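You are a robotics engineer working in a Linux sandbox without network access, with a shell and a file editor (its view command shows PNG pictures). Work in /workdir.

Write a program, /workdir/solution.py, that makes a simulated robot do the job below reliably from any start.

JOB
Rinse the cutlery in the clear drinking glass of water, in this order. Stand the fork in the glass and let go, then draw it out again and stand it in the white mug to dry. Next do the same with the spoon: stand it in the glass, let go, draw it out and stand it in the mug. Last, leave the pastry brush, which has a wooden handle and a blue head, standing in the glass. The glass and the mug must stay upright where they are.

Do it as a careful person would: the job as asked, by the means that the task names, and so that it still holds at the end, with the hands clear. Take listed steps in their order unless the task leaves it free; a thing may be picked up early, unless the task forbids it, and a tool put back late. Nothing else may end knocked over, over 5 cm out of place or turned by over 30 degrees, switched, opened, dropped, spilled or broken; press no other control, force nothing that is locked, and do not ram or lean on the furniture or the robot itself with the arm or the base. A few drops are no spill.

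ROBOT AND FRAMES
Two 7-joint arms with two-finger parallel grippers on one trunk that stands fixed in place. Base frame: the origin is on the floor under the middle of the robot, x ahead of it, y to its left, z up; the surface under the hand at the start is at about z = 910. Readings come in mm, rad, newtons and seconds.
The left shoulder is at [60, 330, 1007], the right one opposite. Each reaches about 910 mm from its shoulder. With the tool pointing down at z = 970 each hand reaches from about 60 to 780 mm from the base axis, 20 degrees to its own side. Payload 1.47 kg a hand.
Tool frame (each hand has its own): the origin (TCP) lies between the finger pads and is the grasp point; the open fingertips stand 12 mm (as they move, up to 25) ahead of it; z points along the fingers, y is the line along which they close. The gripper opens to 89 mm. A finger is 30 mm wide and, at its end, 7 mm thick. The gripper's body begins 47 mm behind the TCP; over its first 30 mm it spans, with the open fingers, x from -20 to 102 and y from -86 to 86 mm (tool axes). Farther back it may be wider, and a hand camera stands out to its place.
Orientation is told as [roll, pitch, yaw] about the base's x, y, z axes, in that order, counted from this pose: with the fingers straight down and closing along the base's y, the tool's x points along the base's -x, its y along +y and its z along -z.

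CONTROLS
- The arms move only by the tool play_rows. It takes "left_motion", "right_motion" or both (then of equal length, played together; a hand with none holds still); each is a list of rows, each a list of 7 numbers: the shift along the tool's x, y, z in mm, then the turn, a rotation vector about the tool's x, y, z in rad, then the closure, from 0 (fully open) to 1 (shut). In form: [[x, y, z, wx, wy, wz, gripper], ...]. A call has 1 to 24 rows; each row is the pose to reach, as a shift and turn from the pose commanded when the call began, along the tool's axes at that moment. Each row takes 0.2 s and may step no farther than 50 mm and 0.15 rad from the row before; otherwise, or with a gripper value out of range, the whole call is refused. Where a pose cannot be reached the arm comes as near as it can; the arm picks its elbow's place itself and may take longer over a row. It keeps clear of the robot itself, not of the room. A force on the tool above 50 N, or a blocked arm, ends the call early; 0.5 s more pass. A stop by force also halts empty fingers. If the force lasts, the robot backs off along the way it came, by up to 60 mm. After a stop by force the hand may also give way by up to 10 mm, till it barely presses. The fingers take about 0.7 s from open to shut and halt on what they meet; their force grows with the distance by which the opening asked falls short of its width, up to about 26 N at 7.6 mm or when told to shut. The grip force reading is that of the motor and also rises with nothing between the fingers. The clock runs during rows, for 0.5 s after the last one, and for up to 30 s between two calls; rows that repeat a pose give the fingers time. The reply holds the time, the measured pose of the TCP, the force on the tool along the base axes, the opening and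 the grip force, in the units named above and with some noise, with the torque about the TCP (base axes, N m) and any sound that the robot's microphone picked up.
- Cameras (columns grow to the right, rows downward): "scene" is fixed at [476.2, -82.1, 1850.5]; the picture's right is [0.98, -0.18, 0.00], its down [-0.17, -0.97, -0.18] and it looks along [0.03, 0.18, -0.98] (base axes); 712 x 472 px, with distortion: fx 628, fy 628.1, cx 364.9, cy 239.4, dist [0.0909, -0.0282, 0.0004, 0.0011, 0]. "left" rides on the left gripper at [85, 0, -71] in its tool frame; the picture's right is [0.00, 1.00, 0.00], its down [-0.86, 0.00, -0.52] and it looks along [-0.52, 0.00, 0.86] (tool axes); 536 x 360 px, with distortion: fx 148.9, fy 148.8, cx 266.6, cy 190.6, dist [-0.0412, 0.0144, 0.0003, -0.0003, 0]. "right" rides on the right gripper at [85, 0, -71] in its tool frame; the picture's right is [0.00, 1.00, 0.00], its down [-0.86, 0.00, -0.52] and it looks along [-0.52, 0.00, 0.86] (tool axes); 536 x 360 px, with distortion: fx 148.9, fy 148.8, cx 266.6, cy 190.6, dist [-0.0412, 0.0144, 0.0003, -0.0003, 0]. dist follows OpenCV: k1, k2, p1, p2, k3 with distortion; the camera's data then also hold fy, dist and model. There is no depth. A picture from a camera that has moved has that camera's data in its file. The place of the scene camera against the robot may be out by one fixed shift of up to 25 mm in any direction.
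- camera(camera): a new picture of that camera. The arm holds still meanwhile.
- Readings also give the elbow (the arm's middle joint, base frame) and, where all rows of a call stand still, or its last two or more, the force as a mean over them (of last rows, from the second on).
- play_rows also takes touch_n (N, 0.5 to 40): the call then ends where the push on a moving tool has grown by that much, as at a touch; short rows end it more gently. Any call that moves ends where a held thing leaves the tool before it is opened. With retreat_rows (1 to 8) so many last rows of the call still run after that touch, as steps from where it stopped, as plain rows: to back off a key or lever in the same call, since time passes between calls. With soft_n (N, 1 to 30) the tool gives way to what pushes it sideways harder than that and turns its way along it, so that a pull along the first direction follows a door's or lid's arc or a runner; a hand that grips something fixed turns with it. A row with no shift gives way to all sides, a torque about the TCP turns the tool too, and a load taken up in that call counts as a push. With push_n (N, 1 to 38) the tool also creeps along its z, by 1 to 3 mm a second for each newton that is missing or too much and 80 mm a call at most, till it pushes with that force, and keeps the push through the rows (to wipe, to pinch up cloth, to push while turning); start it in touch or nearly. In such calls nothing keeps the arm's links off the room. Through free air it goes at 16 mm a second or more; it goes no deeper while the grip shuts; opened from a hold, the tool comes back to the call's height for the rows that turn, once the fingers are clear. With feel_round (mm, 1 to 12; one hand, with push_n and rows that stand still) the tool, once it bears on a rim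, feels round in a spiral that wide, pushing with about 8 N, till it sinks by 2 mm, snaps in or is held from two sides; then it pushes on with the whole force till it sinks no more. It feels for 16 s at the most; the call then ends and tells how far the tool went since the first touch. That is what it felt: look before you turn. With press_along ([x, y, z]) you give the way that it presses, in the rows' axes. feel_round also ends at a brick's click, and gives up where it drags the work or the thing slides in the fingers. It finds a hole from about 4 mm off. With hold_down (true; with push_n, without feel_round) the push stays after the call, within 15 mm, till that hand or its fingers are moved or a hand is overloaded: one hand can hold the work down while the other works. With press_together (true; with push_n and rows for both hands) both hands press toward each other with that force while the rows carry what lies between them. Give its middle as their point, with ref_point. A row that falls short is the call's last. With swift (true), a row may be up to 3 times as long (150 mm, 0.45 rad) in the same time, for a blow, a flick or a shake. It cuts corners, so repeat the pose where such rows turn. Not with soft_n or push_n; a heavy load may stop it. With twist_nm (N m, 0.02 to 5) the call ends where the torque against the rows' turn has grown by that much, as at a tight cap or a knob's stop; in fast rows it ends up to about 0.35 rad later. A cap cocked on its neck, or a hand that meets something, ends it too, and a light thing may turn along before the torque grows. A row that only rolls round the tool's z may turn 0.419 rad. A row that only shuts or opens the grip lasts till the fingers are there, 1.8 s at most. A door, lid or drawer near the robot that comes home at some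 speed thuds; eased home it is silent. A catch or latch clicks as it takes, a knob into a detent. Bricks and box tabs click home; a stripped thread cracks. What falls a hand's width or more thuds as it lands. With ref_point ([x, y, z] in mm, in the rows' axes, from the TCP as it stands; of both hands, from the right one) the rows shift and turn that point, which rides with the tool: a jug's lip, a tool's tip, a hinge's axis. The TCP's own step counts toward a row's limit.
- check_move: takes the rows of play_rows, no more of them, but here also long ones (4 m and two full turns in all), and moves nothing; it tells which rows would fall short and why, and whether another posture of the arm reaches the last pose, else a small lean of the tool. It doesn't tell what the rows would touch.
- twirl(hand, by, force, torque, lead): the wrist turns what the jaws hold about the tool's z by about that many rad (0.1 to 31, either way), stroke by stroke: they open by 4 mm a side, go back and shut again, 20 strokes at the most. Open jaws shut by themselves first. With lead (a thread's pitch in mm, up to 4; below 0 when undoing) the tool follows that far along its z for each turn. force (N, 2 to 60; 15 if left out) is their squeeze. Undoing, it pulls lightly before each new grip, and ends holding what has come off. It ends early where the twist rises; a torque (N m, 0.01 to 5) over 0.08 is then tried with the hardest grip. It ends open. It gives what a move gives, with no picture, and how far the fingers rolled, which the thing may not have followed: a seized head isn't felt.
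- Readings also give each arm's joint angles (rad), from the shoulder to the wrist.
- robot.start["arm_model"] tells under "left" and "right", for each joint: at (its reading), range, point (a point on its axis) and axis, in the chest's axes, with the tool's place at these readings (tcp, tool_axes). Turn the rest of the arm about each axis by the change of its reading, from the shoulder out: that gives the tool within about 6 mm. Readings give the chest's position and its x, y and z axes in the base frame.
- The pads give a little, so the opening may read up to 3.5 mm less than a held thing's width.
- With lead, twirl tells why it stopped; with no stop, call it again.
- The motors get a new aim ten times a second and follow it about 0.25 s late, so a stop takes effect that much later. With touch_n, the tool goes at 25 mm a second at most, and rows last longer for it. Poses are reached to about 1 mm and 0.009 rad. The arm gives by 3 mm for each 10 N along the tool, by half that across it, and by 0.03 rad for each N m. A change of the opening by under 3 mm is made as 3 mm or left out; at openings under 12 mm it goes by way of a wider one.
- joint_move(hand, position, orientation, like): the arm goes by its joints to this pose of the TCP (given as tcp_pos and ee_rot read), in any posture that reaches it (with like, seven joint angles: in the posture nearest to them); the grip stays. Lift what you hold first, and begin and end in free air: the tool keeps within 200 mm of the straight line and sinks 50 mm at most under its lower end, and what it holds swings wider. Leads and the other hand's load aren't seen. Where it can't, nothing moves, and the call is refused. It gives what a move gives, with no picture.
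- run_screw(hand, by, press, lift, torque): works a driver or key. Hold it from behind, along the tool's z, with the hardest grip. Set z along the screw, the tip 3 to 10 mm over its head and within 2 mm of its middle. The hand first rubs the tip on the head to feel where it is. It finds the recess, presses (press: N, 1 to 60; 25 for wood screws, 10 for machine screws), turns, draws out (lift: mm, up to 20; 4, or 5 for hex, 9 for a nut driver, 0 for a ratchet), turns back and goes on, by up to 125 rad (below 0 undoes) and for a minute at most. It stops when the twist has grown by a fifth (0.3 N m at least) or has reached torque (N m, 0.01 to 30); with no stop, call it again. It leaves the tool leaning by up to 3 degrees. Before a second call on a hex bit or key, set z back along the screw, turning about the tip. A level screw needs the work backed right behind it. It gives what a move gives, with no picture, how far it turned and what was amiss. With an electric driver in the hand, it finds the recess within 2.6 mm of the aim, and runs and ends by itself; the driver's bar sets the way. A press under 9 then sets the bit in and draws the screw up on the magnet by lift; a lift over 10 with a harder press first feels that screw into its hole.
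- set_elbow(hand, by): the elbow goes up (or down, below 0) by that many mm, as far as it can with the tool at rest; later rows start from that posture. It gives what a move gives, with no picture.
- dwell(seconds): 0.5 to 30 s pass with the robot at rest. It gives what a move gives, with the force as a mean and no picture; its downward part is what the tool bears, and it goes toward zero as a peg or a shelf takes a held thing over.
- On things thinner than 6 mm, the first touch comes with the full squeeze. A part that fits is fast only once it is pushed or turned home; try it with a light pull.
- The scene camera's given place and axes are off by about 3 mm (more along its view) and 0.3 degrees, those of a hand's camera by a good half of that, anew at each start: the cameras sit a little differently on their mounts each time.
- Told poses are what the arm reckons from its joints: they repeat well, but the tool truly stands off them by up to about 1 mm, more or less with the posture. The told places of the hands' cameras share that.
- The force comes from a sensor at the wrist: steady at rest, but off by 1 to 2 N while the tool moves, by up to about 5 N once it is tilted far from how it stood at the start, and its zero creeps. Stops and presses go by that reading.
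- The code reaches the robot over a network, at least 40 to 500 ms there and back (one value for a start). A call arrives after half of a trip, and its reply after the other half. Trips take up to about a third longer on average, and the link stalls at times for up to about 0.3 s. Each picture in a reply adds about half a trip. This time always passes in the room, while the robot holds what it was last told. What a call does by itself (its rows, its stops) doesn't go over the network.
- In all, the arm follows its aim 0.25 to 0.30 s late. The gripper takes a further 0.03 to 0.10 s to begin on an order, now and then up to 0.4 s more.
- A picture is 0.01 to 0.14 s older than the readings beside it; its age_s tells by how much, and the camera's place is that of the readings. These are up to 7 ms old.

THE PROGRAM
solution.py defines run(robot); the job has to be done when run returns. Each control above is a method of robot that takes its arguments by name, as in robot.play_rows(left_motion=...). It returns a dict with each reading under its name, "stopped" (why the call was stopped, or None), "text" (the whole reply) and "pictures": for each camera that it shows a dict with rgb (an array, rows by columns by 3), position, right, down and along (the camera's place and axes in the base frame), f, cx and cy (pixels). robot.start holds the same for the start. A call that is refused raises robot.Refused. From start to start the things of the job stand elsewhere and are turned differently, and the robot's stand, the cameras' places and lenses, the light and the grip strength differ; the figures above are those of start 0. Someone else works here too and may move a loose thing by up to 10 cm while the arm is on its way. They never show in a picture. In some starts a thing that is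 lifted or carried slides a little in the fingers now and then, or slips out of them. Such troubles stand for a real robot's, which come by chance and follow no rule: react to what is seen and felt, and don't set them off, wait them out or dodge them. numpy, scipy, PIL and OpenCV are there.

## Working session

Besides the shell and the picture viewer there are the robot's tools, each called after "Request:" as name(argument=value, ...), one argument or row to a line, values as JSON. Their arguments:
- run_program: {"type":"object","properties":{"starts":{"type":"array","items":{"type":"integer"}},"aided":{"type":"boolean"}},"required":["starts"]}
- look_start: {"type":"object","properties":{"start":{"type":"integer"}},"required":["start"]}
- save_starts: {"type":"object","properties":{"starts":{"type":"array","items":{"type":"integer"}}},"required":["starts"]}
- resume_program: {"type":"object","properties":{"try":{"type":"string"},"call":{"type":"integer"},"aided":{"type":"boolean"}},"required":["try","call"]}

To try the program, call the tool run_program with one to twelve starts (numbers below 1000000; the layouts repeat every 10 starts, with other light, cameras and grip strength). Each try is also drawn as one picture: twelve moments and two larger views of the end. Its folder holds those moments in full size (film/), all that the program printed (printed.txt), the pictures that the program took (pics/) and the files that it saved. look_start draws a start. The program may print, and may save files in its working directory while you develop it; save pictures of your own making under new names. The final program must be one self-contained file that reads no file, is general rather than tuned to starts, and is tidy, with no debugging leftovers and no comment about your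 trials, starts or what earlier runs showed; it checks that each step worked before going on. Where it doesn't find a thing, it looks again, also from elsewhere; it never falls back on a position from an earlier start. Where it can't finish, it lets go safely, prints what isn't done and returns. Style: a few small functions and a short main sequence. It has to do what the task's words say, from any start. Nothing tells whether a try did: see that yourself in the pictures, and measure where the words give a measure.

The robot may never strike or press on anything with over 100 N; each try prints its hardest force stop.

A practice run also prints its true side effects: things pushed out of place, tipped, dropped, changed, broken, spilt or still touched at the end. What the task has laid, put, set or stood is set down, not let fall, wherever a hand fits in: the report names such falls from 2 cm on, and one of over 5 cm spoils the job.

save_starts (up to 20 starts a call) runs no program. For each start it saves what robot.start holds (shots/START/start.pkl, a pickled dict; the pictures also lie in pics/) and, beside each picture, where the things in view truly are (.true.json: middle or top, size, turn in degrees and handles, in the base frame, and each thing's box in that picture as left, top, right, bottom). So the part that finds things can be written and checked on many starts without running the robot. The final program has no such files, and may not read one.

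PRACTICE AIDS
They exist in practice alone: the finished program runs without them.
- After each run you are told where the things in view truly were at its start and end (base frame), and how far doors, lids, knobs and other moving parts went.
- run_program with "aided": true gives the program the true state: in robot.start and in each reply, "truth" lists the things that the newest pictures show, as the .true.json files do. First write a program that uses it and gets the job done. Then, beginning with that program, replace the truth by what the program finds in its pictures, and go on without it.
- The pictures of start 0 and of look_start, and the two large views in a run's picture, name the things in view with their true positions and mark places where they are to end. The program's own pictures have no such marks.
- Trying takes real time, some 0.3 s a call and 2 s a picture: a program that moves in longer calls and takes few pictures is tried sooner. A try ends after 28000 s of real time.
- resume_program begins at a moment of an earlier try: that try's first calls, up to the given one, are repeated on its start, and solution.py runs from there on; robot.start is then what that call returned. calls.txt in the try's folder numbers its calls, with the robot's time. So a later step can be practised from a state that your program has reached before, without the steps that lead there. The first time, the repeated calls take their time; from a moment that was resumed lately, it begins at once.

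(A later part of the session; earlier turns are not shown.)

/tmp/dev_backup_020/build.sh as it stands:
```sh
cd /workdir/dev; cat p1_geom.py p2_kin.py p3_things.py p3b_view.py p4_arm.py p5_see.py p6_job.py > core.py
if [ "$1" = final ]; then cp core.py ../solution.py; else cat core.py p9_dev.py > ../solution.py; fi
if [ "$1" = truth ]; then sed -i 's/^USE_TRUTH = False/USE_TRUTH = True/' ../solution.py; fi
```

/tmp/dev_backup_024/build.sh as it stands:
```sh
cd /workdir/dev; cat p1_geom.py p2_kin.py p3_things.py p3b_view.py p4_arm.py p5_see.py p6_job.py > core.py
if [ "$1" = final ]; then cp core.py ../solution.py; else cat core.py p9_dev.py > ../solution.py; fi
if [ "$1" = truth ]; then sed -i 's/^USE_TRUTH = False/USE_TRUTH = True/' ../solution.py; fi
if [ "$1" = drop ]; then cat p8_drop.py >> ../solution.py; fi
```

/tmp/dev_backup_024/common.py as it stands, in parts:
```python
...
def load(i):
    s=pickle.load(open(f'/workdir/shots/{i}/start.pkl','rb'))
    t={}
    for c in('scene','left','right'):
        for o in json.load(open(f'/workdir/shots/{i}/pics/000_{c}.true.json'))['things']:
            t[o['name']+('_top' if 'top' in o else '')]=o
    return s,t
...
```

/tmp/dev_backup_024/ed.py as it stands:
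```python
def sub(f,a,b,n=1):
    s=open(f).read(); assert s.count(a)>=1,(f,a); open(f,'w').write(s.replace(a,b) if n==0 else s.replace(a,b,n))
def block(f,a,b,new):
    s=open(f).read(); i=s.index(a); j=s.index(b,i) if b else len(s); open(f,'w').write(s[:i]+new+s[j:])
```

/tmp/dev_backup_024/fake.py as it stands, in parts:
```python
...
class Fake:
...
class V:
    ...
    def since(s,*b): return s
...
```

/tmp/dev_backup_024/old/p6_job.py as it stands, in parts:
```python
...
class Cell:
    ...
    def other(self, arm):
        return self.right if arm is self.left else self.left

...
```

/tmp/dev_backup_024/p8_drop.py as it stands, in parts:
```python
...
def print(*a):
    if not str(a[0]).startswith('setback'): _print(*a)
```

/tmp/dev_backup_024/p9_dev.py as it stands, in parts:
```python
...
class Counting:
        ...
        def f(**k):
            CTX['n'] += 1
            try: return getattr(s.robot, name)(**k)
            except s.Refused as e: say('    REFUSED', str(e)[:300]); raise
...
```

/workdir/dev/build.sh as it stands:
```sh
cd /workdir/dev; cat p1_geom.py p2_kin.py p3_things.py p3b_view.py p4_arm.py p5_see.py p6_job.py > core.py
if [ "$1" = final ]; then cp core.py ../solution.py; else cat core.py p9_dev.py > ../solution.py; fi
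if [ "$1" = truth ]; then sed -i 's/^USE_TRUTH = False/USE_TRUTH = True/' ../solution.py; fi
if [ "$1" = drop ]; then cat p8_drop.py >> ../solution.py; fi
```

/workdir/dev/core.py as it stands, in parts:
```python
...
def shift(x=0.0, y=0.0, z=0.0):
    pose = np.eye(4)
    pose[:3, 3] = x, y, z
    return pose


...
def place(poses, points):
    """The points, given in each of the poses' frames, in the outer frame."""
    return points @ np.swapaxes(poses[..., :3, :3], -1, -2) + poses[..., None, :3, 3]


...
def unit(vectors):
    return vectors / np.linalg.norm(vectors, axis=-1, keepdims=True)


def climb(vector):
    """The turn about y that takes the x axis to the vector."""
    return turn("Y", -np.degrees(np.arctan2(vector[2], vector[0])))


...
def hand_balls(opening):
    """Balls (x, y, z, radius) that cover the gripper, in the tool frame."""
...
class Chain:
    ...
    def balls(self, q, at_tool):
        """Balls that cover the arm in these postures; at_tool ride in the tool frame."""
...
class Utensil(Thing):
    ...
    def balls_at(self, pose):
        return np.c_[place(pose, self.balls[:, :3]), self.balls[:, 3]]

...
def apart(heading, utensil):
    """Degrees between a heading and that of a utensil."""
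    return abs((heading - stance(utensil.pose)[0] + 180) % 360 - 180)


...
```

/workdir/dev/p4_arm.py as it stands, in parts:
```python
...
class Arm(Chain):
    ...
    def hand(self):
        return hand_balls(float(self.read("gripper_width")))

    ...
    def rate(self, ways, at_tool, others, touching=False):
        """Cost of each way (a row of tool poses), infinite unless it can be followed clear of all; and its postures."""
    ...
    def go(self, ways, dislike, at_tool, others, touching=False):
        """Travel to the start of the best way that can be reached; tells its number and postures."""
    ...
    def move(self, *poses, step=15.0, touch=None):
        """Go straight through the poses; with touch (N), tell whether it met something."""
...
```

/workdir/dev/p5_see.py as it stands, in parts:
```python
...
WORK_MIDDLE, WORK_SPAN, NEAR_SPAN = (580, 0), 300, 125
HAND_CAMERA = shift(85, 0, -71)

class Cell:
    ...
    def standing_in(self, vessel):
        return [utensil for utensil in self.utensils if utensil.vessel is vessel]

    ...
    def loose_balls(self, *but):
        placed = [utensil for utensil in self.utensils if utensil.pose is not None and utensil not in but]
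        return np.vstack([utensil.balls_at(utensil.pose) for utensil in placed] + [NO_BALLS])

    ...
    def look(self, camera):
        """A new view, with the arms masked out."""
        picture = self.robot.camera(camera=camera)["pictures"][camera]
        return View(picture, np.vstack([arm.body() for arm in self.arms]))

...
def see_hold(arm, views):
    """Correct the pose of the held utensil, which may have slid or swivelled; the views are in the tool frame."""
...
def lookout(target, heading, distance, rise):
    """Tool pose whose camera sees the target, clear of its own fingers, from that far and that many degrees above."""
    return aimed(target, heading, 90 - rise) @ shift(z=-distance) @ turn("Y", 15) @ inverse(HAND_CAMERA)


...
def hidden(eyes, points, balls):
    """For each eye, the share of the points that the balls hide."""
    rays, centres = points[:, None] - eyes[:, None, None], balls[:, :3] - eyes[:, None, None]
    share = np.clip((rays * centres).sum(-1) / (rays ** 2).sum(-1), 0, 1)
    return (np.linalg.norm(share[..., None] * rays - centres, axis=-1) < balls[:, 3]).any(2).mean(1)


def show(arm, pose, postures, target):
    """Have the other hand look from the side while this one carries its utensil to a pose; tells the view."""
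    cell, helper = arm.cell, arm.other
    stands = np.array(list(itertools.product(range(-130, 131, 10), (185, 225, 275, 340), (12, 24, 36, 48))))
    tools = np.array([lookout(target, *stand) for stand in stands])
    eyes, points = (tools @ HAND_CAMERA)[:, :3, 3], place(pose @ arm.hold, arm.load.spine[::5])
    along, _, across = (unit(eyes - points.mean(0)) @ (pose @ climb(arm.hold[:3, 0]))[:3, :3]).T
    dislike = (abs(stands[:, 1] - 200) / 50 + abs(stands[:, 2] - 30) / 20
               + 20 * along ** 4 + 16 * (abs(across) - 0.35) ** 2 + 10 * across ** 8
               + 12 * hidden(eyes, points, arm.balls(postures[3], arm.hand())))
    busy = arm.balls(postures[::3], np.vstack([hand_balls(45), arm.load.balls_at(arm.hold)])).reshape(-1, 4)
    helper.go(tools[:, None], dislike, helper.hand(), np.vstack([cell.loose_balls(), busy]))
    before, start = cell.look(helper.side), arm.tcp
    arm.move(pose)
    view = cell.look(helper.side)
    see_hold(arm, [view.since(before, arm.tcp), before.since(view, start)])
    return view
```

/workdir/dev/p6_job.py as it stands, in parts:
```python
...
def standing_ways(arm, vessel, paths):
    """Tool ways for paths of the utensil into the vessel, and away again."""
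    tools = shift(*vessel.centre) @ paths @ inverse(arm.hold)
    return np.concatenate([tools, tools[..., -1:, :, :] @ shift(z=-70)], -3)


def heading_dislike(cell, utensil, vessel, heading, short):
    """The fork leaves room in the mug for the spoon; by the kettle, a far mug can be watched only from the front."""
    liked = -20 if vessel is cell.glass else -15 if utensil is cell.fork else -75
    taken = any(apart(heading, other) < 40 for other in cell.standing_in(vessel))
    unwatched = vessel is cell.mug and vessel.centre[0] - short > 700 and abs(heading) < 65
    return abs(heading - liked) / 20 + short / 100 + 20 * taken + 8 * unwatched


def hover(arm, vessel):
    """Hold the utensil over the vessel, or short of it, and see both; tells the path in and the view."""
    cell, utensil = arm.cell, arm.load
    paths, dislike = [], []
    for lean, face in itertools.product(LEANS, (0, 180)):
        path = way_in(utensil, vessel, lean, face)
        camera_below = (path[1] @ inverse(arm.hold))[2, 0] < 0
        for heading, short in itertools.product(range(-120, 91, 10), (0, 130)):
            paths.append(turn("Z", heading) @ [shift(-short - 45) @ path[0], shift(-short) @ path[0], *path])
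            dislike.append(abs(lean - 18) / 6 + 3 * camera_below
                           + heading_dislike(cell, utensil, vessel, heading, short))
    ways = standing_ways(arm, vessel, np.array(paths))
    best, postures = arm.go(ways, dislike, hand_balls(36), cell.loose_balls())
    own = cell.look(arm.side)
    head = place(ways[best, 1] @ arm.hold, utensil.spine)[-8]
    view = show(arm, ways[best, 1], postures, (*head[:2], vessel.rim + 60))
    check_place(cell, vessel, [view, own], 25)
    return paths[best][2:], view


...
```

```bash
cd /workdir/dev; export OMP_NUM_THREADS=1; cp -r /workdir/dev /tmp/dev_backup_024b; python - <<'E'
from ed import *
block('p5_see.py','def show(arm',None,'''def viewpoints(arm, pose, postures, target):
    """Places for the other hand to watch from, how little each is liked, its own balls and those to keep clear of."""
    stands = np.array(list(itertools.product(range(-130, 131, 10), (185, 225, 275, 340), (12, 24, 36, 48))))
    tools = np.array([lookout((0, 0, 0), *stand) for stand in stands])
    tools = shift(*target) @ tools
    eyes, points = (tools @ HAND_CAMERA)[:, :3, 3], place(pose @ arm.hold, arm.load.spine[::5])
    along, _, across = (unit(eyes - points.mean(0)) @ (pose @ climb(arm.hold[:3, 0]))[:3, :3]).T
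    dislike = (abs(stands[:, 1] - 200) / 50 + abs(stands[:, 2] - 30) / 20
               + 20 * along ** 4 + 16 * (abs(across) - 0.35) ** 2 + 10 * across ** 8
               + 12 * hidden(eyes, points, arm.balls(postures[3], arm.hand())))
    busy = arm.balls(postures[::3], np.vstack([hand_balls(45), arm.load.balls_at(arm.hold)])).reshape(-1, 4)
    return tools[:, None], dislike, arm.other.hand(), np.vstack([arm.cell.loose_balls(), busy])


def watching_costs(arm, ways, dislike, targets):
    """How badly the other hand could watch each of the most promising ways; the rest count as worse."""
    costs, postures = arm.rate(ways, hand_balls(36), arm.cell.loose_balls())
    watching = np.full(len(ways), 40.0)
    for k in np.argsort(costs + dislike)[:SHORTLIST]:
        stands, stand_dislike, *balls = viewpoints(arm, ways[k, 1], postures[k], targets[k])
        watching[k] = min(30, (arm.other.rate(stands, *balls)[0] + stand_dislike).min())
    return watching


def show(arm, pose, postures, target):
    """Have the other hand look from the side while this one carries its utensil to a pose; tells the view."""
    cell, helper = arm.cell, arm.other
    helper.go(*viewpoints(arm, pose, postures, target))
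    before, start = cell.look(helper.side), arm.tcp
    arm.move(pose)
    view = cell.look(helper.side)
    see_hold(arm, [view.since(before, arm.tcp), before.since(view, start)])
    return view
''')
sub('p5_see.py','''    tools = np.array([lookout((0, 0, 0), *stand) for stand in stands])
    tools = shift(*target) @ tools
''','''    tools = np.array([lookout(target, *stand) for stand in stands])
''')
sub('p5_see.py','HAND_CAMERA = shift','SHORTLIST = 12\nHAND_CAMERA = shift')
block('p6_job.py','def heading_dislike','def hover','''def heading_dislike(cell, utensil, vessel, heading):
    """The fork leaves room in the mug for the spoon."""
    liked = -20 if vessel is cell.glass else -15 if utensil is cell.fork else -75
    taken = any(apart(heading, other) < 40 for other in cell.standing_in(vessel))
    return abs(heading - liked) / 20 + 20 * taken


''')
sub('p6_job.py','''            dislike.append(abs(lean - 18) / 6 + 3 * camera_below
                           + heading_dislike(cell, utensil, vessel, heading, short))
    ways = standing_ways(arm, vessel, np.array(paths))
    best, postures = arm.go(ways, dislike, hand_balls(36), cell.loose_balls())
    own = cell.look(arm.side)
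    head = place(ways[best, 1] @ arm.hold, utensil.spine)[-8]
    view = show(arm, ways[best, 1], postures, (*head[:2], vessel.rim + 60))
''','''            dislike.append(abs(lean - 18) / 6 + 3 * camera_below + short / 100
                           + heading_dislike(cell, utensil, vessel, heading))
    ways = standing_ways(arm, vessel, np.array(paths))
    targets = [(*head[:2], vessel.rim + 60) for head in place(ways[:, 1] @ arm.hold, utensil.spine)[:, -8]]
    dislike += watching_costs(arm, ways, dislike, targets)
    best, postures = arm.go(ways, dislike, hand_balls(36), cell.loose_balls())
    own = cell.look(arm.side)
    view = show(arm, ways[best, 1], postures, targets[best])
''')
E
sh build.sh; cat > t36.py <<'E'
import sys,os,time,numpy as np
from fake import *
M['SHORTLIST']=int(sys.argv[1]); wc=M['watching_costs']
def w(arm,ways,dislike,targets):
    t=time.process_time(); r=wc(arm,ways,dislike,targets); c=arm.rate(ways,M['hand_balls'](36),arm.cell.loose_balls())[0]+dislike
    rank=np.argsort(np.argsort(c))
    print('  ',arm.load.name[0],' '.join('[%d,s%d,L%d #%d %.1f+%.1f]'%(-120+10*(k%44//2),k%2,k//44,rank[k],c[k],r[k]) for k in list(np.argsort(c+r)[:3])+[c.argmin()]),'cpu %.0f'%(time.process_time()-t))
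    return r
M['watching_costs']=w
os.chdir('/tmp')
for i in map(int,sys.argv[2:]):
    print('==',i); M['TEXT'].clear(); M['LOG'].clear(); M['TRUTH'].clear(); f=Fake(i); M['run'](f)
    print('   calls',f.n,'no route',sum('NO ROUTE' in l for l in M['TEXT']),' | '.join('%s h%.0f %.0f'%(n,h,np.linalg.norm(e)) for n,e,h in EYES if n[1]=='l')); EYES.clear()
E
(python t36.py 40 0 3 5 7 > /tmp/f1.txt 2>&1 & python t36.py 40 6 8 9 1 > /tmp/f2.txt 2>&1; wait); cat /tmp/f1.txt /tmp/f2.txt
```

```text
== 0
   f [-40,s0,L2 #1 3.9+3.2] [-50,s0,L2 #0 3.8+3.4] [-30,s0,L2 #4 4.4+3.1] [-50,s0,L2 #0 3.8+3.4] cpu 8
   f [-40,s0,L4 #3 4.7+5.5] [-50,s1,L4 #12 6.5+4.1] [-40,s1,L4 #11 6.5+4.1] [0,s0,L2 #0 4.5+16.3] cpu 8
   s [-40,s0,L2 #2 4.3+4.3] [-50,s0,L2 #0 4.1+4.7] [-60,s0,L2 #1 4.3+4.7] [-50,s0,L2 #0 4.1+4.7] cpu 8
   s [20,s1,L4 #3 11.6+12.0] [10,s1,L4 #4 13.5+10.6] [10,s1,L2 #5 13.5+11.1] [20,s0,L4 #0 9.7+30.0] cpu 8
   p [-40,s0,L2 #0 3.7+3.3] [-40,s0,L0 #2 4.0+3.2] [-50,s0,L2 #1 3.9+3.6] [-40,s0,L2 #0 3.7+3.3] cpu 8
   calls 297 no route 1 fl h-39 179 | fl h-39 193 | sl h-39 169 | sl h21 295 | pl h-39 164
== 3
   f [-30,s0,L4 #1 5.3+7.3] [-40,s0,L4 #0 5.3+7.4] [-30,s1,L4 #6 7.4+5.3] [-40,s0,L4 #0 5.3+7.4] cpu 8
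   f [-10,s1,L2 #15 5.4+3.5] [0,s0,L2 #1 3.9+5.3] [-10,s0,L2 #0 3.8+5.4] [-10,s0,L2 #0 3.8+5.4] cpu 8
   s [-30,s0,L4 #1 6.4+6.6] [-30,s1,L4 #6 7.7+5.5] [-20,s0,L4 #4 7.0+6.7] [-40,s0,L4 #0 5.9+8.2] cpu 8
   s [-80,s0,L2 #0 2.7+5.3] [-80,s0,L4 #1 3.3+5.3] [-70,s0,L4 #3 4.2+5.3] [-80,s0,L2 #0 2.7+5.3] cpu 8
   p [-30,s0,L4 #1 5.5+7.4] [-40,s0,L4 #0 5.3+7.8] [-30,s1,L4 #5 7.1+6.4] [-40,s0,L4 #0 5.3+7.8] cpu 8
   calls 325 no route 0 fl h-29 241 | fl h-10 179 | sl h-29 240 | sl h-79 206 | pl h-29 238
== 5
   f [-60,s0,L4 #1 5.0+5.1] [-50,s0,L4 #0 4.9+5.3] [-40,s0,L2 #4 5.5+5.4] [-50,s0,L4 #0 4.9+5.3] cpu 8
   f [-70,s0,L2 #5 4.6+3.8] [-50,s0,L2 #4 4.5+4.0] [-60,s0,L2 #2 4.4+4.2] [0,s0,L2 #0 4.2+6.8] cpu 9
   s [0,s1,L4 #10 8.4+5.6] [10,s1,L4 #6 7.9+6.5] [0,s1,L2 #7 8.0+6.4] [10,s0,L4 #0 6.2+11.2] cpu 8
   s [0,s0,L4 #5 7.3+6.0] [10,s1,L2 #14 8.4+5.1] [0,s0,L2 #1 6.8+6.8] [10,s0,L2 #0 6.7+7.2] cpu 8
   p [-60,s0,L4 #2 5.6+4.4] [-60,s1,L4 #8 7.4+4.9] [-50,s0,L4 #7 7.2+5.5] [0,s0,L4 #0 4.9+12.3] cpu 8
   calls 332 no route 2 fl h-59 193 | fl h-69 179 | sl h1 233 | sl h1 233 | pl h-59 154
== 7
   f [-10,s0,L2 #3 6.5+4.8] [-30,s0,L2 #2 6.4+5.0] [-30,s0,L4 #4 6.6+4.8] [10,s0,L2 #0 5.9+9.3] cpu 7
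   f [-40,s0,L2 #7 5.1+5.0] [-60,s0,L4 #8 5.4+4.9] [-40,s0,L4 #9 5.5+5.3] [-10,s0,L2 #0 3.5+10.8] cpu 8
   s [-30,s0,L2 #4 7.0+5.0] [-30,s0,L4 #6 7.2+5.2] [-20,s0,L2 #0 6.4+6.1] [-20,s0,L2 #0 6.4+6.1] cpu 7
   s [10,s0,L4 #4 11.3+7.0] [10,s0,L2 #2 11.0+7.3] [10,s1,L2 #5 13.0+7.2] [20,s0,L4 #0 9.5+13.1] cpu 8
   p [-20,s1,L4 #5 7.9+3.6] [-30,s0,L4 #2 6.5+5.2] [10,s1,L4 #4 7.6+4.5] [10,s0,L4 #0 6.1+10.1] cpu 8
   calls 340 no route 0 fl h-9 156 | fl h-39 156 | sl h-29 192 | sl h11 195 | pl h-19 161
== 6
   f [-30,s1,L4 #4 6.4+3.6] [-30,s0,L4 #0 4.8+5.4] [-30,s0,L2 #1 5.5+5.1] [-30,s0,L4 #0 4.8+5.4] cpu 8
   f [-10,s1,L2 #9 5.3+5.2] [-60,s0,L4 #7 4.9+5.8] [-60,s1,L4 #21 6.9+4.0] [-10,s0,L2 #0 3.5+8.6] cpu 8
   s [-30,s0,L4 #0 5.4+5.4] [-30,s0,L2 #1 5.8+5.2] [-20,s0,L2 #2 6.2+6.1] [-30,s0,L4 #0 5.4+5.4] cpu 7
   s [-80,s0,L4 #0 3.2+5.7] [-70,s0,L4 #1 3.9+5.8] [-70,s1,L4 #2 5.7+4.8] [-80,s0,L4 #0 3.2+5.7] cpu 8
   p [-30,s1,L4 #2 6.3+3.2] [-30,s0,L4 #0 4.6+6.4] [-20,s1,L4 #11 8.8+3.8] [-30,s0,L4 #0 4.6+6.4] cpu 7
   calls 300 no route 0 fl h-29 175 | fl h-9 156 | sl h-29 192 | sl h-79 204 | pl h-29 161
== 8
   f [-30,s1,L4 #4 6.4+3.4] [-30,s0,L4 #0 4.8+5.5] [-30,s0,L2 #1 5.8+5.2] [-30,s0,L4 #0 4.8+5.5] cpu 7
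   f [-50,s0,L4 #4 4.6+6.1] [-60,s0,L4 #5 4.9+5.8] [-60,s1,L4 #21 6.9+4.1] [-10,s0,L2 #0 4.1+11.5] cpu 8
   s [-30,s0,L4 #0 5.4+5.3] [-30,s1,L4 #9 7.3+4.4] [-30,s0,L2 #1 6.1+6.1] [-30,s0,L4 #0 5.4+5.3] cpu 8
   s [10,s1,L4 #5 11.4+6.8] [0,s1,L4 #7 12.8+5.9] [10,s1,L2 #3 11.0+7.8] [10,s0,L2 #0 9.0+15.3] cpu 8
   p [-30,s1,L4 #2 6.2+3.4] [-30,s0,L4 #0 4.5+6.0] [-20,s1,L4 #10 8.8+3.7] [-30,s0,L4 #0 4.5+6.0] cpu 8
   calls 301 no route 0 fl h-29 175 | fl h-49 155 | sl h-29 240 | sl h11 227 | pl h-29 161
== 9
   f [-60,s0,L2 #2 4.0+3.8] [-50,s0,L2 #0 3.8+4.2] [-50,s0,L4 #3 4.4+4.0] [-50,s0,L2 #0 3.8+4.2] cpu 8
   f [-60,s1,L4 #15 7.1+4.0] [-60,s0,L4 #5 5.3+5.9] [-50,s1,L4 #10 6.8+4.9] [-10,s0,L2 #0 4.4+15.6] cpu 8
   s [-50,s0,L2 #0 4.2+4.7] [-60,s0,L2 #1 4.3+4.7] [-50,s0,L4 #3 4.7+4.6] [-50,s0,L2 #0 4.2+4.7] cpu 8
   s [0,s1,L4 #2 10.8+8.5] [-10,s1,L2 #6 13.2+6.9] [-10,s1,L4 #7 13.3+7.1] [0,s0,L2 #0 8.8+16.3] cpu 8
   p [-50,s0,L2 #1 3.9+3.8] [-40,s0,L2 #0 3.7+4.3] [-50,s0,L4 #5 4.6+3.6] [-40,s0,L2 #0 3.7+4.3] cpu 8
   calls 311 no route 0 fl h-59 179 | fl h-59 175 | sl h-49 163 | sl h1 227 | pl h-49 158
== 1
   f [-60,s0,L2 #0 4.2+3.8] [-60,s0,L0 #3 4.6+3.8] [-70,s0,L2 #2 4.4+4.1] [-60,s0,L2 #0 4.2+3.8] cpu 8
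   f [-10,s0,L2 #0 3.6+5.3] [-10,s0,L0 #5 4.3+5.2] [-60,s0,L2 #10 5.3+4.3] [-10,s0,L2 #0 3.6+5.3] cpu 8
   s [-60,s0,L2 #0 4.5+4.5] [-50,s0,L2 #2 4.7+4.6] [-60,s0,L0 #3 4.9+4.5] [-60,s0,L2 #0 4.5+4.5] cpu 8
   s [-80,s0,L2 #0 2.7+5.4] [-80,s0,L4 #1 3.1+5.7] [-90,s0,L4 #2 3.5+5.7] [-80,s0,L2 #0 2.7+5.4] cpu 8
   p [-50,s0,L2 #0 4.0+3.8] [-60,s0,L2 #1 4.3+3.7] [-60,s0,L0 #4 4.5+3.7] [-50,s0,L2 #0 4.0+3.8] cpu 8
   calls 303 no route 0 fl h-59 179 | fl h-9 156 | sl h-59 169 | sl h-79 193 | pl h-49 158
```

```bash
cd /workdir/dev; export OMP_NUM_THREADS=1; python - <<'E'
from ed import *
block('p6_job.py','def heading_dislike','def hover','''def heading_dislike(cell, utensil, vessel, heading):
    """The fork keeps well to its side of the mug, to leave room for the spoon."""
    liked, leeway = (-20, 20) if vessel is cell.glass else (-10, 8) if utensil is cell.fork else (-75, 20)
    taken = any(apart(heading, other) < 40 for other in cell.standing_in(vessel))
    return abs(heading - liked) / leeway + 20 * taken


''')
E
sh build.sh; (python t36.py 24 0 3 5 7 2 > /tmp/f1.txt 2>&1 & python t36.py 24 6 8 9 1 4 > /tmp/f2.txt 2>&1; wait); cat /tmp/f1.txt /tmp/f2.txt | awk '/^==/{n=0;print;next}{n++} n==2||n==4||n==6'
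```

```text
== 0
   f [-10,s1,L2 #4 6.4+6.2] [-40,s0,L4 #10 7.2+5.5] [-40,s1,L4 #17 9.0+4.1] [0,s0,L2 #0 5.0+16.3] cpu 5
   s [-50,s0,L4 #0 11.8+6.0] [-50,s1,L4 #1 13.4+5.2] [-10,s1,L2 #4 35.8+6.4] [-50,s0,L4 #0 11.8+6.0] cpu 5
   calls 301 no route 0 fl h-39 179 | fl h-9 146 | sl h-39 169 | sl h-49 191 | pl h-39 164
== 3
   f [-10,s1,L2 #6 5.2+3.5] [-10,s0,L2 #0 3.6+5.4] [-10,s1,L0 #8 5.6+3.6] [-10,s0,L2 #0 3.6+5.4] cpu 5
   s [-80,s0,L2 #0 2.7+5.3] [-80,s0,L4 #1 3.3+5.3] [-70,s0,L4 #3 4.2+5.3] [-80,s0,L2 #0 2.7+5.3] cpu 5
   calls 325 no route 0 fl h-29 241 | fl h-10 179 | sl h-29 240 | sl h-79 206 | pl h-29 238
== 5
   f [-10,s0,L2 #0 4.5+5.2] [-10,s0,L0 #2 4.8+5.1] [-10,s1,L2 #9 6.2+4.0] [-10,s0,L2 #0 4.5+5.2] cpu 5
   s [-70,s0,L2 #1 3.6+4.9] [-80,s0,L4 #0 3.3+5.3] [-70,s0,L4 #2 3.8+5.0] [-80,s0,L4 #0 3.3+5.3] cpu 5
   calls 334 no route 1 fl h-59 193 | fl h-9 156 | sl h-59 197 | sl h-69 207 | pl h-59 154
== 7
   f [-10,s1,L2 #4 5.5+6.0] [-10,s1,L4 #7 6.1+5.8] [-40,s0,L2 #12 7.6+5.0] [-10,s0,L2 #0 3.3+10.8] cpu 5
   s [-60,s0,L4 #0 7.0+5.3] [-60,s0,L2 #1 7.1+5.6] [-60,s1,L4 #2 8.7+4.8] [-60,s0,L4 #0 7.0+5.3] cpu 5
   calls 318 no route 0 fl h-9 156 | fl h-9 189 | sl h-29 155 | sl h-59 197 | pl h-19 161
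== 2
   f [-10,s0,L2 #0 3.6+5.5] [-10,s0,L0 #1 3.9+5.5] [-10,s1,L2 #6 5.3+4.4] [-10,s0,L2 #0 3.6+5.5] cpu 5
   s [-80,s0,L4 #0 2.8+5.2] [-80,s0,L2 #1 3.5+5.1] [-70,s0,L2 #2 3.7+5.1] [-80,s0,L4 #0 2.8+5.2] cpu 5
   calls 309 no route 0 fl h-59 179 | fl h-9 194 | sl h-59 155 | sl h-79 211 | pl h-39 164
== 6
   f [-10,s1,L2 #4 5.1+5.2] [-10,s1,L4 #7 5.8+5.4] [-10,s1,L0 #8 6.1+5.2] [-10,s0,L2 #0 3.3+8.6] cpu 5
   s [-80,s0,L4 #0 3.2+5.7] [-70,s0,L4 #1 3.9+5.8] [-70,s1,L4 #2 5.7+4.8] [-80,s0,L4 #0 3.2+5.7] cpu 5
   calls 300 no route 0 fl h-29 175 | fl h-9 156 | sl h-29 192 | sl h-79 204 | pl h-29 161
== 8
   f [-10,s1,L4 #5 5.9+5.6] [-10,s1,L2 #4 5.8+5.6] [0,s1,L2 #6 6.9+6.4] [-10,s0,L2 #0 3.9+11.5] cpu 5
   s [-70,s0,L4 #0 4.0+5.8] [-70,s0,L2 #1 6.7+5.5] [-60,s0,L2 #3 7.2+5.6] [-70,s0,L4 #0 4.0+5.8] cpu 5
   calls 304 no route 0 fl h-29 175 | fl h-9 148 | sl h-29 240 | sl h-69 191 | pl h-29 161
== 9
   f [-10,s1,L4 #4 6.5+6.9] [-10,s1,L2 #5 6.7+6.9] [-20,s1,L2 #12 8.8+5.6] [-10,s0,L2 #0 4.2+15.6] cpu 5
   s [-70,s0,L4 #0 5.6+5.8] [-60,s0,L4 #1 7.2+5.9] [-60,s0,L2 #2 7.8+5.6] [-70,s0,L4 #0 5.6+5.8] cpu 5
   calls 314 no route 0 fl h-59 179 | fl h-9 181 | sl h-49 163 | sl h-69 191 | pl h-39 164
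== 1
   f [-10,s0,L2 #0 3.3+5.3] [-10,s0,L0 #2 4.1+5.2] [-10,s0,L4 #1 4.0+5.5] [-10,s0,L2 #0 3.3+5.3] cpu 5
   s [-80,s0,L2 #0 2.7+5.4] [-80,s0,L4 #1 3.1+5.7] [-90,s0,L4 #2 3.5+5.7] [-80,s0,L2 #0 2.7+5.4] cpu 5
   calls 303 no route 0 fl h-59 179 | fl h-9 156 | sl h-59 169 | sl h-79 193 | pl h-49 158
== 4
   f [-10,s0,L2 #0 3.5+5.4] [-10,s0,L0 #1 3.8+5.3] [-10,s1,L0 #7 5.5+3.7] [-10,s0,L2 #0 3.5+5.4] cpu 6
   s [-80,s0,L2 #0 2.4+5.5] [-80,s0,L4 #1 3.0+5.6] [-70,s0,L2 #2 3.8+5.5] [-80,s0,L2 #0 2.4+5.5] cpu 5
   calls 305 no route 0 fl h-49 162 | fl h-9 156 | sl h-49 155 | sl h-79 193 | pl h-39 158
```

```bash
cd /workdir/dev; sed -i '/^SHORTLIST = 12$/d; s/\[:SHORTLIST\]/[:24]/' p5_see.py; sh build.sh; awk 'length>120' core.py; grep -n "SHORTLIST\|\[:24\]" core.py
```

```text
993:    for k in np.argsort(costs + dislike)[:24]:
```

Request:
run_program(
  starts=[140,150,145,155,147,148,149,143,146,160],
  aided=true,
)

```text
start 140: the program ran to its end; ended at 577 s after 343 calls; force stops 0; side effects: none; picture: runs/025_start140/film.png
truly, at the start (base frame, mm): fork middle [658.0, 54.0, 921.0], turned -171.0 degrees; tumbler top [635.0, 186.0, 922.0], turned -119.0 degrees; mug top [820.0, 17.0, 917.0], turned -78.0 degrees; spoon middle [478.0, 136.0, 919.0], turned -63.0 degrees; pastry brush middle [480.0, -100.0, 916.0], turned -45.0 degrees; dish cloth middle [525.0, -318.0, 914.0], its own corners [[405.0, -213.0, 916.0], [420.0, -438.0, 913.0], [646.0, -419.0, 913.0], [630.0, -205.0, 913.0]], 99% lying open; tumbler middle [635.0, 186.0, 956.0], turned -119.0 degrees; kettle switch middle [683.0, -304.0, 948.0], turned to 0.0 degrees (shut 0.0, open 14.0)
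truly, at the end (base frame, mm): fork middle [815.0, 23.0, 1007.0], turned -19.0 degrees; mug top [827.0, 16.0, 917.0], turned -84.0 degrees; spoon middle [797.0, 24.0, 996.0], turned -10.0 degrees; pastry brush middle [608.0, 209.0, 1010.0], turned -40.0 degrees; dish cloth middle [525.0, -318.0, 914.0], its own corners [[405.0, -213.0, 916.0], [420.0, -438.0, 913.0], [646.0, -419.0, 913.0], [630.0, -205.0, 913.0]], 99% lying open; tumbler middle [635.0, 186.0, 956.0], turned -119.0 degrees; kettle switch middle [683.0, -304.0, 948.0], turned to 0.0 degrees (shut 0.0, open 14.0)
truly, parts that move: kettle switch turns from 0 (shut) to 14 (open) degrees: 0 at the start, 0 to 0 on the way, 0 at the end; kettle lid turns from 0 (shut) to 82 (open) degrees: -0 at the start, -0 to -0 on the way, -0 at the end; top sink unit drawer slides from 0 (shut) to 475 (open) mm: 0 at the start, 0 to 0 on the way, 0 at the end; second sink unit drawer slides from 0 (shut) to 475 (open) mm: 0 at the start, 0 to 0 on the way, 0 at the end; tap spout turns from 0 (shut) to 60 (open) degrees: 0 at the start, 0 to 0 on the way, 0 at the end; tap lever turns from 0 (shut) to 40 (open) degrees: 0 at the start, 0 to 0 on the way, 0 at the end
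setback: the fork slipped out

start 150: the program ran to its end; ended at 540 s after 313 calls; force stops 0; side effects: none; picture: runs/025_start150/film.png
truly, at the start (base frame, mm): fork middle [658.0, 54.0, 921.0], turned -171.0 degrees; tumbler top [635.0, 186.0, 922.0], turned -119.0 degrees; mug top [820.0, 17.0, 917.0], turned -78.0 degrees; spoon middle [478.0, 136.0, 919.0], turned -63.0 degrees; pastry brush middle [480.0, -100.0, 916.0], turned -45.0 degrees; tumbler middle [635.0, 186.0, 956.0], turned -119.0 degrees; dish cloth middle [525.0, -318.0, 914.0], its own corners [[405.0, -213.0, 916.0], [420.0, -438.0, 913.0], [646.0, -419.0, 913.0], [630.0, -205.0, 913.0]], 99% lying open
truly, at the end (base frame, mm): fork middle [792.0, 23.0, 999.0], turned -14.0 degrees; mug top [820.0, 17.0, 917.0], turned -78.0 degrees; spoon middle [801.0, 39.0, 994.0], turned -42.0 degrees; pastry brush middle [607.0, 208.0, 1010.0], turned -39.0 degrees; dish cloth middle [525.0, -318.0, 914.0], its own corners [[405.0, -213.0, 916.0], [420.0, -438.0, 913.0], [646.0, -419.0, 913.0], [630.0, -205.0, 913.0]], 99% lying open; tumbler middle [635.0, 186.0, 956.0], turned -119.0 degrees; kettle switch middle [683.0, -304.0, 948.0], turned to 0.0 degrees (shut 0.0, open 14.0)
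truly, parts that move: kettle switch turns from 0 (shut) to 14 (open) degrees: 0 at the start, 0 to 0 on the way, 0 at the end; kettle lid turns from 0 (shut) to 82 (open) degrees: -0 at the start, -0 to -0 on the way, -0 at the end; top sink unit drawer slides from 0 (shut) to 475 (open) mm: 0 at the start, 0 to 0 on the way, 0 at the end; second sink unit drawer slides from 0 (shut) to 475 (open) mm: 0 at the start, 0 to 0 on the way, 0 at the end; tap spout turns from 0 (shut) to 60 (open) degrees: 0 at the start, 0 to 0 on the way, 0 at the end; tap lever turns from 0 (shut) to 40 (open) degrees: 0 at the start, 0 to 0 on the way, 0 at the end

start 145: the program ran to its end; ended at 585 s after 374 calls; force stops 0; side effects: none; picture: runs/025_start145/film.png
truly, at the start (base frame, mm): fork middle [611.0, 218.0, 921.0], turned 26.0 degrees; tumbler top [759.0, -8.0, 922.0], turned 146.0 degrees; mug top [627.0, 40.0, 917.0], turned 92.0 degrees; spoon middle [413.0, 216.0, 920.0], turned -133.0 degrees; pastry brush middle [436.0, 4.0, 916.0], turned -1.0 degrees; dish cloth middle [475.0, -268.0, 914.0], its own corners [[355.0, -163.0, 916.0], [370.0, -388.0, 913.0], [596.0, -369.0, 913.0], [580.0, -154.0, 913.0]], 99% lying open; mug middle [626.0, 58.0, 957.0], turned 92.0 degrees; kettle switch middle [633.0, -254.0, 948.0], turned to 0.0 degrees (shut 0.0, open 14.0); kettle lid middle [743.0, -258.0, 1125.0], turned to -0.0 degrees (shut 0.0, open 82.0)
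truly, at the end (base frame, mm): fork middle [602.0, 51.0, 999.0], turned -13.0 degrees; tumbler top [759.0, -8.0, 922.0], turned 146.0 degrees; mug top [627.0, 40.0, 917.0], turned 92.0 degrees; spoon middle [620.0, 64.0, 994.0], turned -70.0 degrees; pastry brush middle [742.0, 24.0, 1011.0], turned -62.0 degrees; dish cloth middle [475.0, -268.0, 914.0], its own corners [[355.0, -163.0, 916.0], [370.0, -388.0, 913.0], [596.0, -369.0, 913.0], [580.0, -154.0, 913.0]], 99% lying open; kettle switch middle [633.0, -254.0, 948.0], turned to 0.0 degrees (shut 0.0, open 14.0); kettle lid middle [743.0, -258.0, 1125.0], turned to -0.0 degrees (shut 0.0, open 82.0)
truly, parts that move: kettle switch turns from 0 (shut) to 14 (open) degrees: 0 at the start, 0 to 0 on the way, 0 at the end; kettle lid turns from 0 (shut) to 82 (open) degrees: -0 at the start, -0 to -0 on the way, -0 at the end; top sink unit drawer slides from 0 (shut) to 475 (open) mm: 0 at the start, 0 to 0 on the way, 0 at the end; tap lever turns from 0 (shut) to 40 (open) degrees: 0 at the start, 0 to 0 on the way, 0 at the end; tap spout turns from 0 (shut) to 60 (open) degrees: 0 at the start, 0 to 0 on the way, 0 at the end

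start 155: the program ran to its end; ended at 557 s after 358 calls; force stops 0; side effects: none; picture: runs/025_start155/film.png
truly, at the start (base frame, mm): fork middle [611.0, 218.0, 921.0], turned 26.0 degrees; tumbler top [759.0, -8.0, 922.0], turned 146.0 degrees; mug top [627.0, 40.0, 917.0], turned 92.0 degrees; spoon middle [413.0, 216.0, 920.0], turned -133.0 degrees; pastry brush middle [436.0, 4.0, 916.0], turned -1.0 degrees; dish cloth middle [475.0, -268.0, 914.0], its own corners [[355.0, -163.0, 916.0], [370.0, -388.0, 913.0], [596.0, -369.0, 913.0], [580.0, -155.0, 913.0]], 99% lying open; mug middle [626.0, 58.0, 957.0], turned 92.0 degrees; kettle switch middle [633.0, -254.0, 948.0], turned to 0.0 degrees (shut 0.0, open 14.0); kettle lid middle [743.0, -258.0, 1125.0], turned to -0.0 degrees (shut 0.0, open 82.0)
truly, at the end (base frame, mm): fork middle [601.0, 49.0, 999.0], turned -11.0 degrees; spoon middle [621.0, 66.0, 994.0], turned -71.0 degrees; pastry brush middle [741.0, 23.0, 1010.0], turned -60.0 degrees; dish cloth middle [475.0, -268.0, 914.0], its own corners [[355.0, -163.0, 916.0], [370.0, -388.0, 913.0], [596.0, -369.0, 913.0], [580.0, -155.0, 913.0]], 99% lying open; kettle switch middle [633.0, -254.0, 948.0], turned to 0.0 degrees (shut 0.0, open 14.0); kettle lid middle [743.0, -258.0, 1125.0], turned to -0.0 degrees (shut 0.0, open 82.0)
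truly, parts that move: kettle switch turns from 0 (shut) to 14 (open) degrees: 0 at the start, 0 to 0 on the way, 0 at the end; kettle lid turns from 0 (shut) to 82 (open) degrees: -0 at the start, -0 to -0 on the way, -0 at the end; top sink unit drawer slides from 0 (shut) to 475 (open) mm: 0 at the start, 0 to 0 on the way, 0 at the end; tap lever turns from 0 (shut) to 40 (open) degrees: 0 at the start, 0 to 0 on the way, 0 at the end; tap spout turns from 0 (shut) to 60 (open) degrees: 0 at the start, 0 to 0 on the way, 0 at the end

start 147: the program ran to its end; ended at 654 s after 389 calls; force stops 0; side effects: none; picture: runs/025_start147/film.png
truly, at the start (base frame, mm): fork middle [489.0, 170.0, 921.0], turned -91.0 degrees; tumbler top [809.0, 189.0, 922.0], turned 136.0 degrees; mug top [771.0, -18.0, 917.0], turned 65.0 degrees; spoon middle [365.0, 106.0, 919.0], turned 74.0 degrees; pastry brush middle [523.0, -45.0, 916.0], turned 169.0 degrees; dish cloth middle [475.0, -268.0, 914.0], its own corners [[355.0, -163.0, 916.0], [370.0, -388.0, 913.0], [596.0, -369.0, 913.0], [580.0, -154.0, 913.0]], 99% lying open; kettle switch middle [633.0, -254.0, 948.0], turned to 0.0 degrees (shut 0.0, open 14.0); kettle lid middle [743.0, -258.0, 1125.0], turned to -0.0 degrees (shut 0.0, open 82.0); top sink unit drawer middle [575.0, -178.0, 787.0], slid to 0.0 (shut 0.0, open 475.0); kettle middle [728.0, -282.0, 1024.0], turned -120.0 degrees
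truly, at the end (base frame, mm): fork middle [744.0, -11.0, 1000.0], turned -14.0 degrees; mug top [771.0, -18.0, 917.0], turned 65.0 degrees; spoon middle [757.0, 7.0, 994.0], turned -54.0 degrees; pastry brush middle [775.0, 202.0, 1010.0], turned -21.0 degrees; dish cloth middle [475.0, -268.0, 914.0], its own corners [[355.0, -163.0, 916.0], [370.0, -388.0, 913.0], [596.0, -369.0, 913.0], [580.0, -154.0, 913.0]], 99% lying open; kettle switch middle [633.0, -254.0, 948.0], turned to 0.0 degrees (shut 0.0, open 14.0); kettle lid middle [743.0, -258.0, 1125.0], turned to -0.0 degrees (shut 0.0, open 82.0)
truly, parts that move: kettle switch turns from 0 (shut) to 14 (open) degrees: 0 at the start, 0 to 0 on the way, 0 at the end; kettle lid turns from 0 (shut) to 82 (open) degrees: -0 at the start, -0 to -0 on the way, -0 at the end; top sink unit drawer slides from 0 (shut) to 475 (open) mm: 0 at the start, 0 to 0 on the way, 0 at the end; second sink unit drawer slides from 0 (shut) to 475 (open) mm: 0 at the start, 0 to 0 on the way, 0 at the end; tap spout turns from 0 (shut) to 60 (open) degrees: 0 at the start, 0 to 0 on the way, 0 at the end; tap lever turns from 0 (shut) to 40 (open) degrees: 0 at the start, 0 to 0 on the way, 0 at the end
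setback: the fork slipped out
setback: the fork slipped out

start 148: the program ran to its end; ended at 527 s after 318 calls; force stops 0; side effects: none; picture: runs/025_start148/film.png
truly, at the start (base frame, mm): fork middle [629.0, 144.0, 921.0], turned -177.0 degrees; tumbler top [821.0, 144.0, 922.0], turned 133.0 degrees; mug top [755.0, -57.0, 917.0], turned 174.0 degrees; spoon middle [467.0, 23.0, 919.0], turned -160.0 degrees; pastry brush middle [518.0, -99.0, 916.0], turned -157.0 degrees; dish cloth middle [525.0, -318.0, 914.0], its own corners [[405.0, -213.0, 916.0], [420.0, -438.0, 913.0], [646.0, -419.0, 913.0], [630.0, -205.0, 913.0]], 99% lying open; kettle switch middle [683.0, -304.0, 948.0], turned to 0.0 degrees (shut 0.0, open 14.0); mug middle [737.0, -55.0, 957.0], turned 174.0 degrees; top sink unit drawer middle [624.0, -228.0, 787.0], slid to 0.0 (shut 0.0, open 475.0)
truly, at the end (base frame, mm): fork middle [731.0, -41.0, 1000.0], turned -22.0 degrees; mug top [755.0, -57.0, 917.0], turned 174.0 degrees; spoon middle [748.0, -31.0, 993.0], turned -67.0 degrees; pastry brush middle [790.0, 162.0, 1010.0], turned -31.0 degrees; dish cloth middle [525.0, -318.0, 914.0], its own corners [[405.0, -213.0, 916.0], [420.0, -438.0, 913.0], [646.0, -419.0, 913.0], [630.0, -205.0, 913.0]], 99% lying open; kettle switch middle [683.0, -304.0, 948.0], turned to 0.0 degrees (shut 0.0, open 14.0)
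truly, parts that move: kettle switch turns from 0 (shut) to 14 (open) degrees: 0 at the start, 0 to 0 on the way, 0 at the end; top sink unit drawer slides from 0 (shut) to 475 (open) mm: 0 at the start, 0 to 0 on the way, 0 at the end; kettle lid turns from 0 (shut) to 82 (open) degrees: -0 at the start, -0 to -0 on the way, -0 at the end; tap lever turns from 0 (shut) to 40 (open) degrees: 0 at the start, 0 to 0 on the way, 0 at the end; tap spout turns from 0 (shut) to 60 (open) degrees: 0 at the start, 0 to 0 on the way, 0 at the end

start 149: the program ran to its end; ended at 612 s after 364 calls; force stops 0; side effects: none; picture: runs/025_start149/film.png
truly, at the start (base frame, mm): fork middle [491.0, 150.0, 921.0], turned 98.0 degrees; tumbler top [635.0, 173.0, 922.0], turned 131.0 degrees; mug top [800.0, -76.0, 917.0], turned 89.0 degrees; spoon middle [407.0, 167.0, 919.0], turned 99.0 degrees; pastry brush middle [515.0, -31.0, 916.0], turned 147.0 degrees; dish cloth middle [475.0, -268.0, 914.0], its own corners [[355.0, -163.0, 916.0], [370.0, -388.0, 913.0], [596.0, -369.0, 913.0], [580.0, -155.0, 913.0]], 99% lying open; tumbler middle [635.0, 173.0, 956.0], turned 131.0 degrees; kettle switch middle [633.0, -254.0, 948.0], turned to 0.0 degrees (shut 0.0, open 14.0); kettle lid middle [743.0, -258.0, 1125.0], turned to -0.0 degrees (shut 0.0, open 82.0); kettle middle [728.0, -282.0, 1024.0], turned -120.0 degrees
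truly, at the end (base frame, mm): fork middle [775.0, -66.0, 1000.0], turned -12.0 degrees; mug top [801.0, -76.0, 917.0], turned 90.0 degrees; spoon middle [790.0, -53.0, 994.0], turned -69.0 degrees; pastry brush middle [612.0, 201.0, 1011.0], turned -50.0 degrees; dish cloth middle [475.0, -268.0, 914.0], its own corners [[355.0, -163.0, 916.0], [370.0, -388.0, 913.0], [596.0, -369.0, 913.0], [580.0, -155.0, 913.0]], 99% lying open; kettle switch middle [633.0, -254.0, 948.0], turned to 0.0 degrees (shut 0.0, open 14.0); tumbler middle [635.0, 173.0, 956.0], turned 131.0 degrees; kettle lid middle [743.0, -258.0, 1125.0], turned to -0.0 degrees (shut 0.0, open 82.0)
truly, parts that move: kettle switch turns from 0 (shut) to 14 (open) degrees: 0 at the start, 0 to 0 on the way, 0 at the end; kettle lid turns from 0 (shut) to 82 (open) degrees: -0 at the start, -0 to -0 on the way, -0 at the end; top sink unit drawer slides from 0 (shut) to 475 (open) mm: 0 at the start, 0 to 0 on the way, 0 at the end; tap spout turns from 0 (shut) to 60 (open) degrees: 0 at the start, 0 to 0 on the way, 0 at the end; tap lever turns from 0 (shut) to 40 (open) degrees: 0 at the start, 0 to 0 on the way, 0 at the end

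start 143: the program ran to its end; ended at 542 s after 352 calls; force stops 0; side effects: none; picture: runs/025_start143/film.png
truly, at the start (base frame, mm): fork middle [527.0, 226.0, 922.0], turned -140.0 degrees; tumbler top [862.0, 98.0, 922.0], turned 116.0 degrees; mug top [590.0, -24.0, 917.0], turned -55.0 degrees; spoon middle [390.0, 245.0, 919.0], turned -78.0 degrees; pastry brush middle [400.0, -72.0, 916.0], turned 30.0 degrees; dish cloth middle [475.0, -268.0, 914.0], its own corners [[355.0, -163.0, 916.0], [370.0, -388.0, 913.0], [596.0, -369.0, 913.0], [580.0, -154.0, 913.0]], 99% lying open; mug middle [600.0, -39.0, 957.0], turned -55.0 degrees; kettle switch middle [633.0, -254.0, 948.0], turned to 0.0 degrees (shut 0.0, open 14.0); kettle lid middle [743.0, -258.0, 1125.0], turned to -0.0 degrees (shut 0.0, open 82.0); kettle middle [728.0, -282.0, 1024.0], turned -120.0 degrees
truly, at the end (base frame, mm): fork middle [564.0, -11.0, 999.0], turned -13.0 degrees; mug top [590.0, -24.0, 917.0], turned -54.0 degrees; spoon middle [587.0, 2.0, 993.0], turned -80.0 degrees; pastry brush middle [829.0, 117.0, 1011.0], turned -30.0 degrees; dish cloth middle [475.0, -268.0, 914.0], its own corners [[355.0, -163.0, 916.0], [370.0, -388.0, 913.0], [596.0, -369.0, 913.0], [580.0, -154.0, 913.0]], 99% lying open; kettle switch middle [633.0, -254.0, 948.0], turned to 0.0 degrees (shut 0.0, open 14.0); kettle lid middle [743.0, -258.0, 1125.0], turned to -0.0 degrees (shut 0.0, open 82.0)
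truly, parts that move: kettle switch turns from 0 (shut) to 14 (open) degrees: 0 at the start, 0 to 0 on the way, 0 at the end; kettle lid turns from 0 (shut) to 82 (open) degrees: -0 at the start, -0 to -0 on the way, -0 at the end; tap spout turns from 0 (shut) to 60 (open) degrees: 0 at the start, 0 to 0 on the way, 0 at the end; tap lever turns from 0 (shut) to 40 (open) degrees: 0 at the start, 0 to 0 on the way, 0 at the end; top sink unit drawer slides from 0 (shut) to 475 (open) mm: 0 at the start, 0 to 0 on the way, 0 at the end; second sink unit drawer slides from 0 (shut) to 475 (open) mm: 0 at the start, 0 to 0 on the way, 0 at the end; wall cupboard light button slides from 0 (shut) to 2 (open) mm: -0 at the start, -0 to -0 on the way, -0 at the end

start 146: the program ran to its end; ended at 597 s after 343 calls; force stops 0; side effects: none; picture: runs/025_start146/film.png
truly, at the start (base frame, mm): fork middle [500.0, 111.0, 921.0], turned -68.0 degrees; tumbler top [818.0, 139.0, 922.0], turned 16.0 degrees; mug top [713.0, -82.0, 917.0], turned -104.0 degrees; spoon middle [360.0, 169.0, 919.0], turned 81.0 degrees; pastry brush middle [432.0, -57.0, 916.0], turned 175.0 degrees; dish cloth middle [475.0, -318.0, 914.0], its own corners [[355.0, -213.0, 916.0], [370.0, -438.0, 913.0], [596.0, -419.0, 913.0], [580.0, -205.0, 913.0]], 99% lying open
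truly, at the end (base frame, mm): fork middle [684.0, -70.0, 998.0], turned -19.0 degrees; mug top [710.0, -77.0, 917.0], turned -109.0 degrees; spoon middle [709.0, -53.0, 996.0], turned -75.0 degrees; pastry brush middle [787.0, 157.0, 1010.0], turned -30.0 degrees; dish cloth middle [475.0, -318.0, 914.0], its own corners [[355.0, -213.0, 916.0], [370.0, -438.0, 913.0], [596.0, -419.0, 913.0], [580.0, -205.0, 913.0]], 99% lying open; kettle switch middle [633.0, -304.0, 948.0], turned to 0.0 degrees (shut 0.0, open 14.0); kettle lid middle [743.0, -308.0, 1125.0], turned to -0.0 degrees (shut 0.0, open 82.0)
truly, parts that move: kettle switch turns from 0 (shut) to 14 (open) degrees: 0 at the start, 0 to 0 on the way, 0 at the end; kettle lid turns from 0 (shut) to 82 (open) degrees: -0 at the start, -0 to -0 on the way, -0 at the end; top sink unit drawer slides from 0 (shut) to 475 (open) mm: 0 at the start, 0 to 0 on the way, 0 at the end; second sink unit drawer slides from 0 (shut) to 475 (open) mm: 0 at the start, 0 to 0 on the way, 0 at the end; tap spout turns from 0 (shut) to 60 (open) degrees: 0 at the start, 0 to 0 on the way, 0 at the end; tap lever turns from 0 (shut) to 40 (open) degrees: 0 at the start, 0 to 0 on the way, 0 at the end
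setback: the fork slipped out

start 160: the program ran to its end; ended at 502 s after 318 calls; force stops 0; side effects: none; picture: runs/025_start160/film.png
truly, at the start (base frame, mm): fork middle [658.0, 54.0, 921.0], turned -171.0 degrees; tumbler top [635.0, 186.0, 922.0], turned -119.0 degrees; mug top [820.0, 17.0, 917.0], turned -78.0 degrees; spoon middle [478.0, 136.0, 919.0], turned -63.0 degrees; pastry brush middle [480.0, -100.0, 916.0], turned -45.0 degrees; dish cloth middle [525.0, -318.0, 914.0], its own corners [[405.0, -213.0, 916.0], [420.0, -438.0, 913.0], [646.0, -419.0, 913.0], [630.0, -205.0, 913.0]], 99% lying open; tumbler middle [635.0, 186.0, 956.0], turned -119.0 degrees; kettle switch middle [683.0, -304.0, 948.0], turned to 0.0 degrees (shut 0.0, open 14.0)
truly, at the end (base frame, mm): fork middle [810.0, 16.0, 1005.0], turned -6.0 degrees; tumbler top [635.0, 186.0, 922.0], turned -119.0 degrees; mug top [827.0, 17.0, 917.0], turned -84.0 degrees; spoon middle [795.0, 22.0, 997.0], turned -10.0 degrees; pastry brush middle [608.0, 210.0, 1010.0], turned -42.0 degrees; dish cloth middle [525.0, -318.0, 914.0], its own corners [[405.0, -213.0, 916.0], [420.0, -438.0, 913.0], [646.0, -419.0, 913.0], [630.0, -205.0, 913.0]], 99% lying open; tumbler middle [635.0, 186.0, 956.0], turned -119.0 degrees; kettle switch middle [683.0, -304.0, 948.0], turned to 0.0 degrees (shut 0.0, open 14.0)
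truly, parts that move: kettle switch turns from 0 (shut) to 14 (open) degrees: 0 at the start, 0 to 0 on the way, 0 at the end; kettle lid turns from 0 (shut) to 82 (open) degrees: -0 at the start, -0 to -0 on the way, -0 at the end; top sink unit drawer slides from 0 (shut) to 475 (open) mm: 0 at the start, 0 to 0 on the way, 0 at the end; second sink unit drawer slides from 0 (shut) to 475 (open) mm: 0 at the start, 0 to 0 on the way, 0 at the end; tap spout turns from 0 (shut) to 60 (open) degrees: 0 at the start, 0 to 0 on the way, 0 at the end; tap lever turns from 0 (shut) to 40 (open) degrees: 0 at the start, 0 to 0 on the way, 0 at the end
```

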